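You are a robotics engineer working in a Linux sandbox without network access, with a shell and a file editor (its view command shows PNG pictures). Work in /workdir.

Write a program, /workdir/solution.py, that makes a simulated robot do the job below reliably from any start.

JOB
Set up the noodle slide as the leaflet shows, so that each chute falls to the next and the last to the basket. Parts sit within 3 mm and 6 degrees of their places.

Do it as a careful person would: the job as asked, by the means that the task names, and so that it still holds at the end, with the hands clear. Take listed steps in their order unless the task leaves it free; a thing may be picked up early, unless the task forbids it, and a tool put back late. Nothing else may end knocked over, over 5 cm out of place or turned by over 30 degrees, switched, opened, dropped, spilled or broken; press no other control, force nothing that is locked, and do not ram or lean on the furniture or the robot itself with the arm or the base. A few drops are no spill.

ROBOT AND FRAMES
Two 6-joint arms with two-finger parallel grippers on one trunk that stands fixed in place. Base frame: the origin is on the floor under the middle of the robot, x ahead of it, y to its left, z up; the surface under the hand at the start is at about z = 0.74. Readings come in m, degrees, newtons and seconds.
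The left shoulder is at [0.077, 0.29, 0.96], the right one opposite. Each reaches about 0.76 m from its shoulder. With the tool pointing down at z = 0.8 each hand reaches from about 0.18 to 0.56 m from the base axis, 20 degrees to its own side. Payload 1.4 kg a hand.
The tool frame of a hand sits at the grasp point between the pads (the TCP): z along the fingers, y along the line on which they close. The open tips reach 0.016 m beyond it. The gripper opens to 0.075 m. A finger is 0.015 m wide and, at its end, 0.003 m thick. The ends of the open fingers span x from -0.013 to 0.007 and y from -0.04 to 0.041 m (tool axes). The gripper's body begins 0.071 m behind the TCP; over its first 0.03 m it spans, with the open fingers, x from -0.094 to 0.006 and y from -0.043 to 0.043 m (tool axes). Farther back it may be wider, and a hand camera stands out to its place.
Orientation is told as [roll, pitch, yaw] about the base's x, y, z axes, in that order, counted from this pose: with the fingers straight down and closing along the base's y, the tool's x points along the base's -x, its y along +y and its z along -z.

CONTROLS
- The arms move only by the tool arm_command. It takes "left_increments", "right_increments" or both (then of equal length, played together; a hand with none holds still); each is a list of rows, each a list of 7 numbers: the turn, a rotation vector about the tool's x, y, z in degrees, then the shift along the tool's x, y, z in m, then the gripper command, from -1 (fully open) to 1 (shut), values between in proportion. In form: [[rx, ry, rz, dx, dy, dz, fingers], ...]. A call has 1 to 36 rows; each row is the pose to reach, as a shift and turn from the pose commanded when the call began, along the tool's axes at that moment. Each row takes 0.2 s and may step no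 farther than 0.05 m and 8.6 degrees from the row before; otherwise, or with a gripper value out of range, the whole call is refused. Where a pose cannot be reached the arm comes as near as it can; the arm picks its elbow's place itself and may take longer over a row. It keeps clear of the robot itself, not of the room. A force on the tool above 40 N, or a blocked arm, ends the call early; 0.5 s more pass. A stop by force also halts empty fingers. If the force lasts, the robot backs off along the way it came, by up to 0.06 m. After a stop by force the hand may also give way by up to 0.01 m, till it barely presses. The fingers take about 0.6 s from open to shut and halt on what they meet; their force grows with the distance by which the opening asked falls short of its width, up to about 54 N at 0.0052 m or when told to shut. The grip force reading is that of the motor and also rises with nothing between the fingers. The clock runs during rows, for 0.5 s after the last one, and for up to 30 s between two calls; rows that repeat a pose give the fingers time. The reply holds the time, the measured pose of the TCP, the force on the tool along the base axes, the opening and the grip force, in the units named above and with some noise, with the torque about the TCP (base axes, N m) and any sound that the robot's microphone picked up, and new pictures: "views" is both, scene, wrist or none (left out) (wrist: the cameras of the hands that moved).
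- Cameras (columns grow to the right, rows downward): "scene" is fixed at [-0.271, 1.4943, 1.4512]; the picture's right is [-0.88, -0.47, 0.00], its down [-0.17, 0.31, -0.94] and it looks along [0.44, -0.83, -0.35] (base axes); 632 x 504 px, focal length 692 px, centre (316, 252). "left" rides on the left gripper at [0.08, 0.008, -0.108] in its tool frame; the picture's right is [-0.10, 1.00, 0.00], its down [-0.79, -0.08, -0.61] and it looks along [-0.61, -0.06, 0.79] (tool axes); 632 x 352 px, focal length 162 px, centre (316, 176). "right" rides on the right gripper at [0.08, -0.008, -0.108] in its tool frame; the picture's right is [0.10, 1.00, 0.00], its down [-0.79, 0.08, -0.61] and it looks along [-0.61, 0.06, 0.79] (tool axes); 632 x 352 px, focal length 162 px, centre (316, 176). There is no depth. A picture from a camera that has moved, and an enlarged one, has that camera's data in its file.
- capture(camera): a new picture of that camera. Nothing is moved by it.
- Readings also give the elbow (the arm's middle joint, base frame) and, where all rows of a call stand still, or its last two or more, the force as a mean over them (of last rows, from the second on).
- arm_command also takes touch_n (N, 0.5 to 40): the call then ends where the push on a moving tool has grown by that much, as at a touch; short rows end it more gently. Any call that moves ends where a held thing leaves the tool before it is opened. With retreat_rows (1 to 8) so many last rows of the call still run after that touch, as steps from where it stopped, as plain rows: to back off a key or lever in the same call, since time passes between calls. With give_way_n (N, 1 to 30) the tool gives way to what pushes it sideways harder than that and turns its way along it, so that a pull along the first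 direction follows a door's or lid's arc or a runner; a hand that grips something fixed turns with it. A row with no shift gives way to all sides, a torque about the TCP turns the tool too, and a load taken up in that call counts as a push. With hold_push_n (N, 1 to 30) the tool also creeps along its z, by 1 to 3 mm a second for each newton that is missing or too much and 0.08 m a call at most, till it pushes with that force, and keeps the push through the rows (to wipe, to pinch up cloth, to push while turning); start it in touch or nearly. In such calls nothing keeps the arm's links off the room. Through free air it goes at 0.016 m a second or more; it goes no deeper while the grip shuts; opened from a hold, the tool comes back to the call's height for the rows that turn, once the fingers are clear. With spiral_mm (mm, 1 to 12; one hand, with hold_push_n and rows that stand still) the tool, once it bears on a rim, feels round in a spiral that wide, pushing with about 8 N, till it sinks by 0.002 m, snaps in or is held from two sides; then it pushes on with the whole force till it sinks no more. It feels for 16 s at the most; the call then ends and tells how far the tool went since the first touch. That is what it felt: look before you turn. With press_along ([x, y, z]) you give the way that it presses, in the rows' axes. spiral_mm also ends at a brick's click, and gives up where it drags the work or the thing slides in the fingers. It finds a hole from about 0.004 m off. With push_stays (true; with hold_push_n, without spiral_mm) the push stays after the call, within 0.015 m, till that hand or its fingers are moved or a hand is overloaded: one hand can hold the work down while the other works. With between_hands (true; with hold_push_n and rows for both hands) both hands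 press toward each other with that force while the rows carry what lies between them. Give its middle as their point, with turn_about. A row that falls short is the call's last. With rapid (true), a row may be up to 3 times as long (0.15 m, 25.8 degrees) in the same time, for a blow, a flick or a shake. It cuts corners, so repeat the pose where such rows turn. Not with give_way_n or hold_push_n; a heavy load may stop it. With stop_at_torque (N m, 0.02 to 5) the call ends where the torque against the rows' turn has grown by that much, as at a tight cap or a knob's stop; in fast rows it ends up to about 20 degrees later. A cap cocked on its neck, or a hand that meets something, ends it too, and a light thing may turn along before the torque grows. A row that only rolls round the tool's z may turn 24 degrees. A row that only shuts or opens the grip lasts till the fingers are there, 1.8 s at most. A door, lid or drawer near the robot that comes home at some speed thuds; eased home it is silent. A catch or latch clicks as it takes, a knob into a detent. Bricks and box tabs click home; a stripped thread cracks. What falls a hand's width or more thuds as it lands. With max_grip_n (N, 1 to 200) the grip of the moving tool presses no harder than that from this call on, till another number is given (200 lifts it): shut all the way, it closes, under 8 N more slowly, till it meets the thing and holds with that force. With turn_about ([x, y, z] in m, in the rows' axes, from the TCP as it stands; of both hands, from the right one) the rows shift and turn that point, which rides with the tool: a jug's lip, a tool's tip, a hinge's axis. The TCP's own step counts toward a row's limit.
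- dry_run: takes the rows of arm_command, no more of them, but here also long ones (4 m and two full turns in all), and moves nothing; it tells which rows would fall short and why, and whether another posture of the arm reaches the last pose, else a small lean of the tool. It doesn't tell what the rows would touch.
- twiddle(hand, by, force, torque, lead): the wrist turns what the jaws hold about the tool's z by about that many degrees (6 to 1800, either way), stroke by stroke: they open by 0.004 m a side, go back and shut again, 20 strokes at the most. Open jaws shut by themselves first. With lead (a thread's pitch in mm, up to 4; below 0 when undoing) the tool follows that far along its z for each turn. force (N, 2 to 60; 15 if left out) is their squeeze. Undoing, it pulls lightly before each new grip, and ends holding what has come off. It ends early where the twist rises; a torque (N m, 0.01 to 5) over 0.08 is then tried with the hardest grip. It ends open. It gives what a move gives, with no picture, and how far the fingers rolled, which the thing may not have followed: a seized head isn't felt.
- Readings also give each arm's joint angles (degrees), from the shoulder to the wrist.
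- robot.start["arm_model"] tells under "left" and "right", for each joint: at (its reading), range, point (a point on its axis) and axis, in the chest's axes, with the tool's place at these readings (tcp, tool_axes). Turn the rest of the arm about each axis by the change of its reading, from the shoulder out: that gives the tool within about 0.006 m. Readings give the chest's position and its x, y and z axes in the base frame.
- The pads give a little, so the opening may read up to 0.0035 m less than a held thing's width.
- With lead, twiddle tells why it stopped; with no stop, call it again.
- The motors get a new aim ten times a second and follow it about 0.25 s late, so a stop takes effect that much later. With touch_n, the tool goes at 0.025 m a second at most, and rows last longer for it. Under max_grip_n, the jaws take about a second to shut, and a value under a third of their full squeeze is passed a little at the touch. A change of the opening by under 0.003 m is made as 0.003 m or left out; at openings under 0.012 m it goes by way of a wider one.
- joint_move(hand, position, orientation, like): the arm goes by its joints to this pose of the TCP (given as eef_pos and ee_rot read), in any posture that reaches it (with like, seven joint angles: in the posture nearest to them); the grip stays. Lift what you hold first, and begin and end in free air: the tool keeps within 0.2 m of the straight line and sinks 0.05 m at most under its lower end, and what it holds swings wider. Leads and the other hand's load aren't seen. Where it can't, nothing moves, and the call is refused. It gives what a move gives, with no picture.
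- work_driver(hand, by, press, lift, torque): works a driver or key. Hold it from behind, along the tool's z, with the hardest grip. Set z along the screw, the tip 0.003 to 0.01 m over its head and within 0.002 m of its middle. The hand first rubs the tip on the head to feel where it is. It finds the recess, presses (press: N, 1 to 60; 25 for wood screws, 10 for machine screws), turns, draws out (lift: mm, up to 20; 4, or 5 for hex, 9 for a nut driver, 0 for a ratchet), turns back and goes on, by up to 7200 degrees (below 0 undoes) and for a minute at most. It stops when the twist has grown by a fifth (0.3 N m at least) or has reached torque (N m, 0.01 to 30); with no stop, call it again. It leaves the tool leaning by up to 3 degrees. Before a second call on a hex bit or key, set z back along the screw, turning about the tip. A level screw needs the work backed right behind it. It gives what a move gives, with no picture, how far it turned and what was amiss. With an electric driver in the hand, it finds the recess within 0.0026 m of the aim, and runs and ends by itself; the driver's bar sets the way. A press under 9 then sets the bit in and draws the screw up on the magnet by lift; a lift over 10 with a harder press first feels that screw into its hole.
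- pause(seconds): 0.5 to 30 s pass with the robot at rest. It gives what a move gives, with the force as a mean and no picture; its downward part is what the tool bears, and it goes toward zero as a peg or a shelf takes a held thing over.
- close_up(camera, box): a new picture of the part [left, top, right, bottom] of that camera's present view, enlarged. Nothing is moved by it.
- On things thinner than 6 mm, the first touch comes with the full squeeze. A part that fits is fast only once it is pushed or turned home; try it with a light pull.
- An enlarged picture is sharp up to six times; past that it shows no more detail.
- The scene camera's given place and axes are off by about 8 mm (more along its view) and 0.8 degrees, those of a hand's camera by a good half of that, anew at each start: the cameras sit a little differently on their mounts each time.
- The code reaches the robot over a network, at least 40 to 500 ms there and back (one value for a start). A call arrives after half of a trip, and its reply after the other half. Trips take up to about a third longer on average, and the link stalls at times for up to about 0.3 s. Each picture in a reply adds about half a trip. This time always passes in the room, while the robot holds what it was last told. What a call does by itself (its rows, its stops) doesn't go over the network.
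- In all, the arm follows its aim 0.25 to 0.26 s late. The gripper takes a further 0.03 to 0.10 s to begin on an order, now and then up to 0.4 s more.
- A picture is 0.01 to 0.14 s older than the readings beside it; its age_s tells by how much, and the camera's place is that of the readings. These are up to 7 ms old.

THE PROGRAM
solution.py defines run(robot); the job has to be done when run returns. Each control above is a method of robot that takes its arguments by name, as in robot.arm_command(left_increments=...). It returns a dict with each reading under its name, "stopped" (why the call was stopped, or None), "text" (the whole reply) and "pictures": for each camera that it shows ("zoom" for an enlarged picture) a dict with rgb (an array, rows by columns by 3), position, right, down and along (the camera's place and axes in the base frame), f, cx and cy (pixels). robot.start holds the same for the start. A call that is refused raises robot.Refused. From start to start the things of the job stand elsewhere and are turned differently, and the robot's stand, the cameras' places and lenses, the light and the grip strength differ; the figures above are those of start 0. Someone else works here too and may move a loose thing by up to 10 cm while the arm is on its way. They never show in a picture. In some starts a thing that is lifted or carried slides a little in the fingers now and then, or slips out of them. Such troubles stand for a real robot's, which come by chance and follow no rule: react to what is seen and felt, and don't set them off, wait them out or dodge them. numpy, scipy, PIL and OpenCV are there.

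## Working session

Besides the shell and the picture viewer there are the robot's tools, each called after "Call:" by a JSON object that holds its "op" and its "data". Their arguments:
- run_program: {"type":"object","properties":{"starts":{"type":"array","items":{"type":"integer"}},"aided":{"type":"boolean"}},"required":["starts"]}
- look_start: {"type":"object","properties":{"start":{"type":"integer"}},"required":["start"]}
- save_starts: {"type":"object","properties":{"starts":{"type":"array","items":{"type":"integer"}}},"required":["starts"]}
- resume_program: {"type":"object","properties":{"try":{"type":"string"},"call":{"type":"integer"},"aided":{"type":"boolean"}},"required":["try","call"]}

Start 0 reads:
time_s: 0.0
left_eef_pos: [0.3116, 0.1246, 0.9886]
left_ee_rot: [0.0, -0.5, -0.4]
left_ft_force: [0.0, -0.4, -0.5]
left_wrist_torque: [0.03, 0.0, -0.03]
left_width: 0.075
left_grasp_force: 0.1
left_joint angles: [30.9, 15.5, 0.0, 84.9, 79.2, 90.2, 30.4]
left_elbow: [0.1381, 0.2541, 1.2139]
right_eef_pos: [0.2576, -0.4646, 0.9887]
right_ee_rot: [-0.3, 0.4, -0.6]
right_ft_force: [-0.1, 0.6, -0.7]
right_wrist_torque: [-0.04, 0.01, -0.01]
right_width: 0.075
right_grasp_force: 0.1
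right_joint angles: [-34.1, 4.6, 0.0, 98.0, 77.6, 90.4, -33.5]
right_elbow: [0.0941, -0.3231, 1.2231]
chest position: [-0.0, -0.0, 0.96]
chest axes: [[1.0, 0.0004, 0.0], [-0.0004, 1.0, 0.0], [0.0, 0.0, 1.0]]
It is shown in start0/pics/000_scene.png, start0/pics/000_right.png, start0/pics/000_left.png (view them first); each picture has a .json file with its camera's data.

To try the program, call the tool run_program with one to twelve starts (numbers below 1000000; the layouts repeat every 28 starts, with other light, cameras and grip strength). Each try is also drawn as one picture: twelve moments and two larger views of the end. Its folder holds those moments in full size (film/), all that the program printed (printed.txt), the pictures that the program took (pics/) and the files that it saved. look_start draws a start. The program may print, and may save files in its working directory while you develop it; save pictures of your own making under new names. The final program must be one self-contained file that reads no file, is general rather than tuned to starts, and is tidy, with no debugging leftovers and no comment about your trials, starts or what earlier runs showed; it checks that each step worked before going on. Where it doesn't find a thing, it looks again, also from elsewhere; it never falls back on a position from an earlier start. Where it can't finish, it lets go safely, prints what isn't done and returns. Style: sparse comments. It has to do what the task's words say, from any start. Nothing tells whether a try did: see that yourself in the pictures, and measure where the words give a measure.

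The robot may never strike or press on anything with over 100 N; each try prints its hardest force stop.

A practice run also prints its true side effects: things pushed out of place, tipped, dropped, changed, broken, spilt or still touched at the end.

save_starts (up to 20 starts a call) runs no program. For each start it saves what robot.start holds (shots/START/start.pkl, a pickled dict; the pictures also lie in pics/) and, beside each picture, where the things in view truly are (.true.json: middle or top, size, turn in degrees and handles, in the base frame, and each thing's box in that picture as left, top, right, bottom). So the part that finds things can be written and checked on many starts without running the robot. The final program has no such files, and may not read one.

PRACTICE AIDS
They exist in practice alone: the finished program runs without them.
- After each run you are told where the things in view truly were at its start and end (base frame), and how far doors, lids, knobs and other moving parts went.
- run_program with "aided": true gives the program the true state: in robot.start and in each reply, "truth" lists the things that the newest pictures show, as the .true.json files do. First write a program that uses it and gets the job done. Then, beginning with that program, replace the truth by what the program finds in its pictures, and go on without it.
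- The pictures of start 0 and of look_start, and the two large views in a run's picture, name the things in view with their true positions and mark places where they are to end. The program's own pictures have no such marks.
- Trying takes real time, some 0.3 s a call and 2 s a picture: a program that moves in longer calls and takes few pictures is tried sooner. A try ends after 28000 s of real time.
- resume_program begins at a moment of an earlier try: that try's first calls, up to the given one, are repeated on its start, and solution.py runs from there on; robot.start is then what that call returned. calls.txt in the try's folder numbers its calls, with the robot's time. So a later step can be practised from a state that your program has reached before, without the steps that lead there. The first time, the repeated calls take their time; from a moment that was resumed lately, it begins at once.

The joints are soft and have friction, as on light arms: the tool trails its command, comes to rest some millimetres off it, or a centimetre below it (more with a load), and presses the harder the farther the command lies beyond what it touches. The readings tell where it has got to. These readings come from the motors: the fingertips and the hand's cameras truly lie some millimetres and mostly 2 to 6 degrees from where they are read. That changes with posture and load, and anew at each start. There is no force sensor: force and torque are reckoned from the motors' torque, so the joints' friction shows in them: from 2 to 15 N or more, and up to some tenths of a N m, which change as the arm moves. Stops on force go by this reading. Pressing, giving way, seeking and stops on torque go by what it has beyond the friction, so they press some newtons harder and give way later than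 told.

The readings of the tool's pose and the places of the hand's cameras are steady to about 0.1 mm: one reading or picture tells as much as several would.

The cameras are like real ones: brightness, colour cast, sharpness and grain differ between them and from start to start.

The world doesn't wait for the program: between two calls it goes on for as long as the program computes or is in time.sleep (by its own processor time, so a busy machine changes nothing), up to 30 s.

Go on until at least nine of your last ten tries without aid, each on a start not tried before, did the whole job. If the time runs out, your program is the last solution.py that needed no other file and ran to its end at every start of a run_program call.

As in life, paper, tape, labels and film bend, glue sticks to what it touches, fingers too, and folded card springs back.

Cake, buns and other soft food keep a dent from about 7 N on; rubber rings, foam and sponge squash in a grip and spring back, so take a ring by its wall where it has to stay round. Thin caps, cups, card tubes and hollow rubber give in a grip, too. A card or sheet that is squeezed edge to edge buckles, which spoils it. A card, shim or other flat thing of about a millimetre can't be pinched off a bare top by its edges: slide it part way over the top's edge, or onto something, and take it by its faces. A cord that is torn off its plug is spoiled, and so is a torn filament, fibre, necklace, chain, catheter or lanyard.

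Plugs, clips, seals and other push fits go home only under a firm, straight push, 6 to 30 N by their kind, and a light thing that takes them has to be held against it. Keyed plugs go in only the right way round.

```bash
cd /workdir; ls -laR . | head -50; cat start0/pics/*.json; nproc; free -g; python3 -c "import cv2, scipy, numpy; print(cv2.__version__, scipy.__version__, numpy.__version__)"; pip list 2>/dev/null
```

```text
.:
total 16
drwxr-xr-x  4 agent agent 4096 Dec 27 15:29 .
drwxr-xr-x 22 root  root  4096 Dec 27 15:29 ..
drwxr-xr-x  2 agent agent 4096 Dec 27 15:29 pics
drwxr-xr-x  3 agent agent 4096 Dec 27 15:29 start0

./pics:
total 8
drwxr-xr-x 2 agent agent 4096 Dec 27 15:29 .
drwxr-xr-x 4 agent agent 4096 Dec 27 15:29 ..

./start0:
total 12
drwxr-xr-x 3 agent agent 4096 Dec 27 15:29 .
drwxr-xr-x 4 agent agent 4096 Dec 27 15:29 ..
drwxr-xr-x 2 agent agent 4096 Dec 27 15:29 pics

./start0/pics:
total 1128
drwxr-xr-x 2 agent agent   4096 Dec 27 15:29 .
drwxr-xr-x 3 agent agent   4096 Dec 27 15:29 ..
-rw-r--r-- 1 agent agent    199 Jan  1  1970 000_left.json
-rw-r--r-- 1 agent agent 309456 Jan  1  1970 000_left.png
-rw-r--r-- 1 agent agent    200 Jan  1  1970 000_right.json
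-rw-r--r-- 1 agent agent 316872 Jan  1  1970 000_right.png
-rw-r--r-- 1 agent agent    198 Jan  1  1970 000_scene.json
-rw-r--r-- 1 agent agent 502427 Jan  1  1970 000_scene.png
{"position": [0.2311, 0.133, 1.0962], "right": [0.1051, 0.9944, -0.0001], "down": [0.7817, -0.0827, 0.6182], "along": [0.6147, -0.0651, -0.7861], "f": 162.1, "cx": 316.0, "cy": 176.0, "age_s": 0.037}{"position": [0.1791, -0.4705, 1.0969], "right": [-0.0872, 0.9962, -0.0048], "down": [0.7921, 0.0724, 0.6061], "along": [0.6042, 0.0491, -0.7953], "f": 162.1, "cx": 316.0, "cy": 176.0, "age_s": 0.035}{"position": [-0.271, 1.4943, 1.4512], "right": [-0.8832, -0.4691, 0.0], "down": [-0.1657, 0.312, -0.9355], "along": [0.4388, -0.8262, -0.3532], "f": 692.4, "cx": 316.0, "cy": 252.0, "age_s": 0.097}2
               total        used        free      shared  buff/cache   available
Mem:               3           0           3           0           0           3
Swap:              0           0           0
4.12.0 1.16.1 2.3.5
```

View /workdir/start0/pics/000_scene.png

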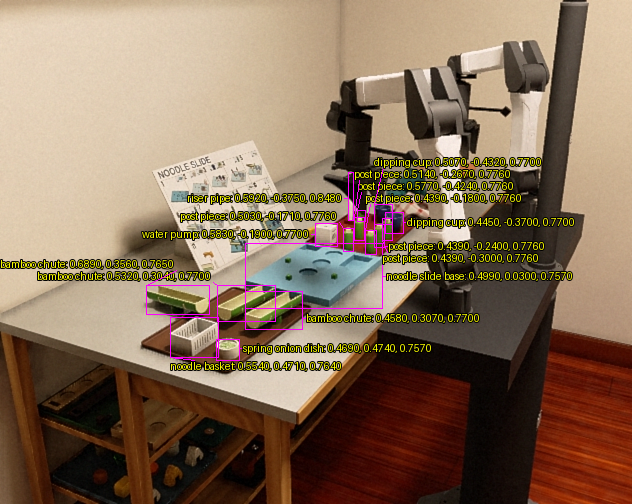

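View /workdir/start0/pics/000_right.png

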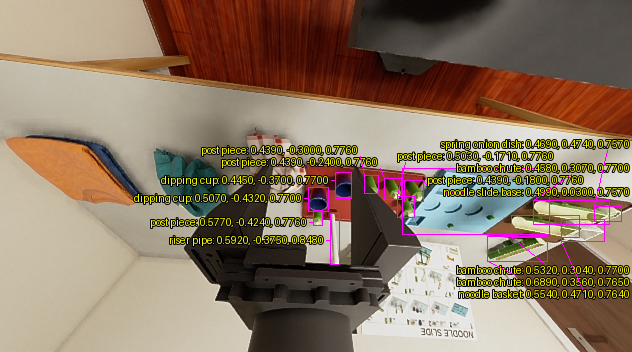

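View /workdir/start0/pics/000_left.png

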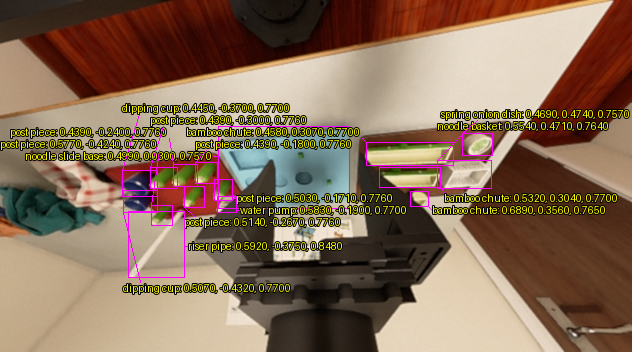

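Call:
{"op": "save_starts", "data": {"starts": [0,1,2,3,4,5,6,7,8,9,10,11,12,13]}}

```text
shots/0: start.pkl, pics/000_scene.true.json, pics/000_right.true.json, pics/000_left.true.json
shots/1: start.pkl, pics/000_scene.true.json, pics/000_right.true.json, pics/000_left.true.json
shots/2: start.pkl, pics/000_scene.true.json, pics/000_right.true.json, pics/000_left.true.json
shots/3: start.pkl, pics/000_scene.true.json, pics/000_right.true.json, pics/000_left.true.json
shots/4: start.pkl, pics/000_scene.true.json, pics/000_right.true.json, pics/000_left.true.json
shots/5: start.pkl, pics/000_scene.true.json, pics/000_right.true.json, pics/000_left.true.json
shots/6: start.pkl, pics/000_scene.true.json, pics/000_right.true.json, pics/000_left.true.json
shots/7: start.pkl, pics/000_scene.true.json, pics/000_right.true.json, pics/000_left.true.json
shots/8: start.pkl, pics/000_scene.true.json, pics/000_right.true.json, pics/000_left.true.json
shots/9: start.pkl, pics/000_scene.true.json, pics/000_right.true.json, pics/000_left.true.json
shots/10: start.pkl, pics/000_scene.true.json, pics/000_right.true.json, pics/000_left.true.json
shots/11: start.pkl, pics/000_scene.true.json, pics/000_right.true.json, pics/000_left.true.json
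shots/12: start.pkl, pics/000_scene.true.json, pics/000_right.true.json, pics/000_left.true.json
shots/13: start.pkl, pics/000_scene.true.json, pics/000_right.true.json, pics/000_left.true.json
```

```bash
cd /workdir; cat > solution.py <<'EOF'
import numpy as np, json
from PIL import Image
def run(robot):
    s=robot.start
    for k,v in s.items():
        if k!='pictures': print(k, v)
    r=robot.close_up(camera='scene', box=[140,130,300,280])
    print(r['text'])
    r=robot.close_up(camera='scene', box=[150,135,260,215])
    r=robot.close_up(camera='scene', box=[175,195,295,275])
    r=robot.close_up(camera='scene', box=[240,230,390,320])
    r=robot.close_up(camera='scene', box=[130,270,320,370])
    r=robot.close_up(camera='scene', box=[300,160,420,270])
    r=robot.close_up(camera='right', box=[350,230,490,350])
    p=r['pictures']['zoom']
    print({k:(v if k!='rgb' else v.shape) for k,v in p.items()})
EOF
```

```text
(no output)
```

Call:
{"op": "run_program", "data": {"starts": [0], "aided": true}}

```text
start 0: the program ran to its end; ended at 3 s after 7 calls; force stops 0; side effects: none; picture: runs/002_start0/film.png
truly, at the start (base frame, m): noodle slide base middle [0.499, 0.03, 0.757], turned -91.0 degrees; post piece middle [0.439, -0.18, 0.776], turned -90.0 degrees; bamboo chute middle [0.458, 0.307, 0.77], turned -92.0 degrees; post piece middle [0.577, -0.424, 0.776], turned -47.0 degrees; post piece middle [0.439, -0.24, 0.776], turned -90.0 degrees; bamboo chute middle [0.532, 0.304, 0.77], turned -92.0 degrees; post piece middle [0.503, -0.171, 0.776], turned 114.0 degrees; post piece middle [0.439, -0.3, 0.776], turned -90.0 degrees; post piece middle [0.514, -0.267, 0.776], turned -131.0 degrees; bamboo chute middle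 [0.689, 0.356, 0.765], turned -10.0 degrees; dipping cup middle [0.445, -0.37, 0.77], turned -90.0 degrees; dipping cup middle [0.507, -0.432, 0.77], turned -90.0 degrees; noodle basket middle [0.554, 0.471, 0.764], turned -92.0 degrees; spring onion dish middle [0.469, 0.474, 0.757], turned -92.0 degrees; water pump middle [0.583, -0.19, 0.77], turned -90.0 degrees; riser pipe middle [0.592, -0.375, 0.848], turned -90.0 degrees
truly, at the end (base frame, m): noodle slide base middle [0.499, 0.03, 0.757], turned -91.0 degrees; post piece middle [0.439, -0.18, 0.776], turned -90.0 degrees; bamboo chute middle [0.458, 0.307, 0.77], turned -92.0 degrees; post piece middle [0.577, -0.424, 0.776], turned -47.0 degrees; post piece middle [0.439, -0.24, 0.776], turned -90.0 degrees; bamboo chute middle [0.532, 0.304, 0.77], turned -92.0 degrees; post piece middle [0.503, -0.171, 0.776], turned 114.0 degrees; post piece middle [0.439, -0.3, 0.776], turned -90.0 degrees; post piece middle [0.514, -0.267, 0.776], turned -131.0 degrees; bamboo chute middle [0.689, 0.356, 0.765], turned -10.0 degrees; dipping cup middle [0.445, -0.37, 0.77], turned -90.0 degrees; dipping cup middle [0.507, -0.432, 0.77], turned -90.0 degrees; noodle basket middle [0.554, 0.471, 0.764], turned -92.0 degrees; spring onion dish middle [0.469, 0.474, 0.757], turned -92.0 degrees; water pump middle [0.583, -0.19, 0.77], turned -90.0 degrees; riser pipe middle [0.592, -0.375, 0.848], turned -90.0 degrees
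t_top_z': [0.745, 0.795]}, {'name': 'dipping cup', 'centre': [0.507, -0.432, 0.77], 'size': [0.054, 0.054, 0.05], 'yaw': -90.0, 'tilt': 0, 'foot_top_z': [0.745, 0.795]}, {'name': 'noodle basket', 'centre': [0.554, 0.471, 0.764], 'size': [0.085, 0.056, 0.038], 'yaw': -92.0, 'tilt': 0, 'foot_top_z': [0.745, 0.783]}, {'name': 'spring onion dish', 'centre': [0.469, 0.474, 0.757], 'size': [0.045, 0.045, 0.024], 'yaw': -92.0, 'tilt': 0, 'foot_top_z': [0.745, 0.769]}, {'name': 'water pump', 'centre': [0.583, -0.19, 0.77], 'size': [0.04, 0.05, 0.05], 'yaw': -90.0, 'tilt': 0, 'foot_top_z': [0.745, 0.795]}, {'name': 'riser pipe', 'centre': [0.592, -0.375, 0.848], 'size': [0.015, 0.015, 0.205], 'yaw': -90.0, 'tilt': 0, 'foot_top_z': [0.745, 0.95]}]
arm_model {'left': {'at': [30.85, 15.5, 0.0, 84.89, 79.22, 90.23, 30.38], 'range': [[-148.0, 173.0], [-88.0, 118.0], [0.0, 0.0], [2.0, 175.0], [-88.0, 88.0], [2.0, 178.0], [-118.0, 118.0]], 'point': [[0.06, 0.3, -0.0409], [0.0772, 0.2897, 0.0], [0.0772, 0.2897, 0.0], [0.1377, 0.2535, 0.2544], [0.3539, 0.1244, 0.2692], [0.3882, 0.1039, 0.1955], [0.3546, 0.1242, 0.1599]], 'axis': [[0.0, 0.0, -1.0], [0.5128, 0.8585, 0.0], [0.0, 0.0, 0.0], [0.5128, 0.8585, 0.0], [0.5128, 0.8585, 0.0], [0.8585, -0.5128, 0.0068], [-0.0079, 0.0001, 1.0]], 'slides': [False, False, False, False, False, False, False], 'tcp': [0.3116, 0.1245, 0.0286], 'tool_axes': [[-0.9999, 0.0082, -0.0079], [0.0082, 1.0, 0.0], [0.0079, -0.0001, -1.0]]}, 'right': {'at': [-34.15, 4.59, 0.0, 97.96, 77.63, 90.44, -33.54], 'range': [[-148.0, 173.0], [-88.0, 118.0], [0.0, 0.0], [2.0, 175.0], [-88.0, 88.0], [2.0, 178.0], [-118.0, 118.0]], 'point': [[0.06, -0.3, -0.0409], [0.0766, -0.3112, 0.0], [0.0766, -0.3112, 0.0], [0.0941, -0.3231, 0.2632], [0.3028, -0.4646, 0.2685], [0.3353, -0.4867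, 0.1943], [0.3023, -0.4647, 0.1592]], 'axis': [[0.0, 0.0, 1.0], [0.5613, 0.8276, 0.0], [0.0, 0.0, 0.0], [0.5613, 0.8276, 0.0], [0.5613, 0.8276, 0.0], [-0.8276, 0.5613, 0.0031], [-0.0069, -0.0046, -1.0]], 'slides': [False, False, False, False, False, False, False], 'tcp': [0.2574, -0.4648, 0.0285], 'tool_axes': [[-0.9999, 0.0106, 0.0069], [0.0106, 0.9999, -0.0047], [-0.0069, -0.0046, -1.0]]}}
3.36 times; it has an f, cx and cy of its own
{'position': array([ 0.1788, -0.4706,  1.0969]), 'right': array([-0.0864,  0.9962, -0.0049]), 'down': array([0.7923, 0.0718, 0.6059]), 'along': array([ 0.604 ,  0.0485, -0.7955]), 'f': 475.4, 'cx': 10.9, 'cy': -158.4, 'age_s': 0.015, 'rgb': (352, 632, 3)}
```

```bash
cd /workdir; ls -R runs | head -50; cat runs/002_start0/printed.txt | cut -c1-3000; cat runs/002_start0/calls.txt; cat shots/0/pics/000_scene.true.json
```

```text
runs:
002_start0

runs/002_start0:
calls.txt
film
film.png
pics
printed.txt
solution.py

runs/002_start0/film:
00_0s.png
01_0s.png
02_0s.png
03_0s.png
04_0s.png
05_0s.png
06_3s.png
07_3s.png
08_3s.png
09_3s.png
10_3s.png
11_3s.png

runs/002_start0/pics:
000_left.json
000_left.png
000_right.json
000_right.png
000_scene.json
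000_scene.png
001_zoom.json
001_zoom.png
002_zoom.json
002_zoom.png
003_zoom.json
003_zoom.png
004_zoom.json
004_zoom.png
005_zoom.json
005_zoom.png
006_zoom.json
006_zoom.png
007_zoom.json
007_zoom.png
stopped None
text time_s: 0.0
left_eef_pos: [0.3116, 0.1246, 0.9886]
left_ee_rot: [0.0, -0.5, -0.4]
left_ft_force: [0.0, -0.4, -0.5]
left_wrist_torque: [0.03, 0.0, -0.03]
left_width: 0.075
left_grasp_force: 0.1
left_joint angles: [30.9, 15.5, 0.0, 84.9, 79.2, 90.2, 30.4]
left_elbow: [0.1381, 0.2541, 1.2139]
right_eef_pos: [0.2576, -0.4646, 0.9887]
right_ee_rot: [-0.3, 0.4, -0.6]
right_ft_force: [-0.1, 0.6, -0.7]
right_wrist_torque: [-0.04, 0.01, -0.01]
right_width: 0.075
right_grasp_force: 0.1
right_joint angles: [-34.1, 4.6, 0.0, 98.0, 77.6, 90.4, -33.5]
right_elbow: [0.0941, -0.3231, 1.2231]
chest position: [-0.0, -0.0, 0.96]
chest axes: [[1.0, 0.0004, 0.0], [-0.0004, 1.0, 0.0], [0.0, 0.0, 1.0]]
time_s 0.0
left_eef_pos [0.3116, 0.1246, 0.9886]
left_ee_rot [0.0, -0.5, -0.4]
left_ft_force [0.0, -0.4, -0.5]
left_wrist_torque [0.03, 0.0, -0.03]
left_width 0.075
left_grasp_force 0.1
left_joint angles [30.9, 15.5, 0.0, 84.9, 79.2, 90.2, 30.4]
left_elbow [0.1381, 0.2541, 1.2139]
right_eef_pos [0.2576, -0.4646, 0.9887]
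right_ee_rot [-0.3, 0.4, -0.6]
right_ft_force [-0.1, 0.6, -0.7]
right_wrist_torque [-0.04, 0.01, -0.01]
right_width 0.075
right_grasp_force 0.1
right_joint angles [-34.1, 4.6, 0.0, 98.0, 77.6, 90.4, -33.5]
right_elbow [0.0941, -0.3231, 1.2231]
chest position [-0.0, -0.0, 0.96]
chest axes [[1.0, 0.0004, 0.0], [-0.0004, 1.0, 0.0], [0.0, 0.0, 1.0]]
truth [{'name': 'noodle slide base', 'centre': [0.499, 0.03, 0.757], 'size': [0.3, 0.236, 0.034], 'yaw': -91.0, 'tilt': 0, 'foot_top_z': [0.74, 0.774]}, {'name': 'post piece', 'centre': [0.439, -0.18, 0.776], 'size': [0.027, 0.027, 0.062], 'yaw': -90.0, 'tilt': 0, 'foot_top_z': [0.745, 0.807]}, {'name': 'bamboo chute', 'centre': [0.458, 0.307, 0.77], 'size': [0.172, 0.04, 0.051], 'yaw': -92.0, 'tilt': 0, 'foot_top_z': [0.745, 0.796]}, {'name': 'post piece', 'centre': [0.577, -0.424, 0.776], 'size': [0.027, 0.027, 0.062], 'yaw': -47.0, 'tilt': 0, 'foot_top_z': [0.745, 0.807]}, {'name': 'post piece', 'centre': [0.439, -0.24, 0.776], 'size': [0.027, 0.027, 0.062], 'yaw': -90.0, 'tilt': 0, 'foot_top_z': [0.745, 0.807]}, {'name': 'bamboo chute', 'centre': [0.532, 0.304, 0.77], 'size': [0.172, 0.04, 0.051], 'yaw': -92.0, 'tilt': 0, 'foot_top_z': [0.745, 0.796]}, {'name': 'post piece', 'centre': [0.503, -0.171, 0.776], 'size': [0.027, 0.027, 0.062], 'yaw': 114.0, 'tilt': 0, 'foot_top_z': [0.745, 0.807]}, {'name': 'post piece', 'centre': [0.439, -0.3, 0.776], 'size': [0.027, 0.027, 0.062], 'yaw': -90.0, 'tilt': 0, 'foot_top_z': [0.745, 0.807]}, {'name': 'post piece', 'centre': [0.514, -0.267, 0.776], 'size': [0.027, 0.027, 0.062], 'yaw': -131.0, 'tilt': 0, 'foot_top_z': [0.745, 0.807]}, {'name': 'bamboo chute', 'centre': [0.689, 0.356, 0.765], 'size': [0.172, 0.04, 0.051], 'yaw': -10.0, 'tilt': 0, 'foot_top_z': [0.74, 0.791]}, {'name': 'dipping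 cup', 'centre': [0.445, -0.37, 0.77], 'size': [0.054, 0.054, 0.05], 'yaw': -90.0, 'tilt': 0, 'foot_top_z': [0.745, 0.795]}, {'name': 'dipping cup', 'centre': [0.507, -0.432, 0.77], 'size': [0.054, 0.054, 0.05], 'yaw': -90.0, 'tilt': 0, 'foot_top_z': [0.745, 0.795]}, {'name': 'noodle basket', 'centre': [0.554, 0.471, 0.764], 'size': [0.085, 0.056, 0.038], 'yaw': -92.0, 'tilt': 0, 'foot_top_z': [0.745, 0.783]}, {'name': 'spring onion dish', 'centre': [0.469, 0.474, 0.757], 'size': [0.045, 0.045, 0.024], 'yaw': -92.0, 'tilt': 0, 'foot_top_z': [0.745, 0.769]}, {'name': 'water pump', 'centre': [0.583, -0.19, 0.77], 'size': [0.04, 0.05, 0.05], 'yaw': -90.0, 'tilt': 0, 'foot_top_z': [0.745, 0.795]}, {'name': 'riser pipe', 'centre': [0.592, -0.375, 0.848], 'size': [0.015, 0.015, 0.205], 'yaw': -90.0, 'tilt': 0, 'foot_top_z': [0.745, 0.95]}]
arm_model {'left': {'at': [30.85, 15.5, 0.0, 84.89, 79.22, 90.23, 30.38], 'range': [[-148.0, 173.0], [-88.0, 118.0], [0.0, 0.0], [2.0, 175.0], [-88.0, 88.0], [2.0, 178.0], [-118.0, 118.0]], 'point': [[0.06, 0.3, -0.0409], [0.0772, 0.2897, 0.0], [0.0772, 0.2897, 0.0], [0.1377, 0.2535, 0.2544], [0.3539, 0.1244, 0.2692], [0.3882, 0.1039, 0.1955], [0.3546, 0.1242, 0.1599]], 'axis': [[0.0, 0.0, -1.0], [0.5128, 0.8585, 0.0], [0.0, 0.0, 0.0], [0.5128, 0.8585, 0.0], [0.5128, 0.8585, 0.0], [0.8585, -0.5128, 0.0068], [-0.0079, 0.0001, 1.0]], 'slides': [False, False, False, False, False, False, False], 'tcp': [0.3116, 0.1245, 0.0286], 'tool_axes': [[-0.9999, 0.0082, -0.0079], [0.0082, 1.0, 0.0], [0.0079, -0.0001, -1.0]]}, 'right': {'at': [-34.15, 4.59, 0.0, 97.96, 77.63, 90.44, -33.54], 'range': [[-148.0, 173.0], [-88.0, 118.0], [0.0, 0.0], [2.0, 175.0], [-88.0, 88.0], [2.0, 178.0], [-118.0, 118.0]], 'point': [[0.06, -0.3, -0.0409], [0.0766, -0.3112, 0.0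], [0.0766, -0.3112, 0.0], [0.0941, -0.3231, 0.2632], [0.3028, -0.4646, 0.2685], [0.3353, -0.4867, 0.1943], [0.3023, -0.4647, 0.1592]], 'axis': [[0.0, 0.0, 1.0], [0.5613, 0.8276, 0.0], [0.0, 0.0, 0.0], [0.5613, 0.8276, 0.0], [0.5613, 0.8276, 0.0], [-0.8276, 0.5613, 0.0031], [-0.0069, -0.0046, -1.0]], 'slides': [False, False, False, False, False, False, False], 'tcp': [0.2574, -0.4648, 0.0285], 'tool_axes': [[-0.9999, 0.0106, 0.0069], [0.0106, 0.9999, -0.0047], [-0.0069, -0.0046, -1.0]]}}
3.36 times; it has an f, cx and cy of its own
{'position': array([ 0.1788, -0.4706,  1.0969]), 'right': array([-0.0864,  0.9962, -0.0049]), 'down': array([0.7923, 0.0718, 0.6059]), 'along': array([ 0.604 ,  0.0485, -0.7955]), 'f': 475.4, 'cx': 10.9, 'cy': -158.4, 'age_s': 0.015, 'rgb': (352, 632, 3)}
1 0.2 s close_up
2 0.7 s close_up
3 1.2 s close_up
4 1.7 s close_up
5 2.1 s close_up
6 2.6 s close_up
7 3.1 s close_up
{"time_s": 0.0, "things": [{"name": "noodle slide base", "centre": [0.499, 0.03, 0.757], "size": [0.3, 0.236, 0.034], "yaw": -91.0, "tilt": 0, "foot_top_z": [0.74, 0.774], "box": [245, 243, 382, 308]}, {"name": "post piece", "centre": [0.439, -0.18, 0.776], "size": [0.027, 0.027, 0.062], "yaw": -90.0, "tilt": 0, "foot_top_z": [0.745, 0.807], "box": [365, 230, 376, 254]}, {"name": "bamboo chute", "centre": [0.458, 0.307, 0.77], "size": [0.172, 0.04, 0.051], "yaw": -92.0, "tilt": 0, "foot_top_z": [0.745, 0.796], "box": [245, 291, 302, 329]}, {"name": "post piece", "centre": [0.577, -0.424, 0.776], "size": [0.027, 0.027, 0.062], "yaw": -47.0, "tilt": 0, "foot_top_z": [0.745, 0.807], "box": [357, 210, 365, 221]}, {"name": "post piece", "centre": [0.439, -0.24, 0.776], "size": [0.027, 0.027, 0.062], "yaw": -90.0, "tilt": 0, "foot_top_z": [0.745, 0.807], "box": [374, 224, 384, 247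]}, {"name": "bamboo chute", "centre": [0.532, 0.304, 0.77], "size": [0.172, 0.04, 0.051], "yaw": -92.0, "tilt": 0, "foot_top_z": [0.745, 0.796], "box": [217, 285, 275, 321]}, {"name": "post piece", "centre": [0.503, -0.171, 0.776], "size": [0.027, 0.027, 0.062], "yaw": 114.0, "tilt": 0, "foot_top_z": [0.745, 0.807], "box": [343, 228, 353, 251]}, {"name": "post piece", "centre": [0.439, -0.3, 0.776], "size": [0.027, 0.027, 0.062], "yaw": -90.0, "tilt": 0, "foot_top_z": [0.745, 0.807], "box": [382, 218, 392, 240]}, {"name": "post piece", "centre": [0.514, -0.267, 0.776], "size": [0.027, 0.027, 0.062], "yaw": -131.0, "tilt": 0, "foot_top_z": [0.745, 0.807], "box": [354, 217, 364, 240]}, {"name": "bamboo chute", "centre": [0.689, 0.356, 0.765], "size": [0.172, 0.04, 0.051], "yaw": -10.0, "tilt": 0, "foot_top_z": [0.74, 0.791], "box": [146, 285, 209, 314]}, {"name": "dipping cup", "centre": [0.445, -0.37, 0.77], "size": [0.054, 0.054, 0.05], "yaw": -90.0, "tilt": 0, "foot_top_z": [0.745, 0.795], "box": [385, 212, 403, 233]}, {"name": "dipping cup", "centre": [0.507, -0.432, 0.77], "size": [0.054, 0.054, 0.05], "yaw": -90.0, "tilt": 0, "foot_top_z": [0.745, 0.795], "box": [374, 204, 392, 224]}, {"name": "noodle basket", "centre": [0.554, 0.471, 0.764], "size": [0.085, 0.056, 0.038], "yaw": -92.0, "tilt": 0, "foot_top_z": [0.745, 0.783], "box": [170, 317, 218, 357]}, {"name": "spring onion dish", "centre": [0.469, 0.474, 0.757], "size": [0.045, 0.045, 0.024], "yaw": -92.0, "tilt": 0, "foot_top_z": [0.745, 0.769], "box": [216, 339, 239, 360]}, {"name": "water pump", "centre": [0.583, -0.19, 0.77], "size": [0.04, 0.05, 0.05], "yaw": -90.0, "tilt": 0, "foot_top_z": [0.745, 0.795], "box": [315, 223, 337, 246]}, {"name": "riser pipe", "centre": [0.592, -0.375, 0.848], "size": [0.015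, 0.015, 0.205], "yaw": -90.0, "tilt": 0, "foot_top_z": [0.745, 0.95], "box": [348, 172, 353, 220]}]}
```

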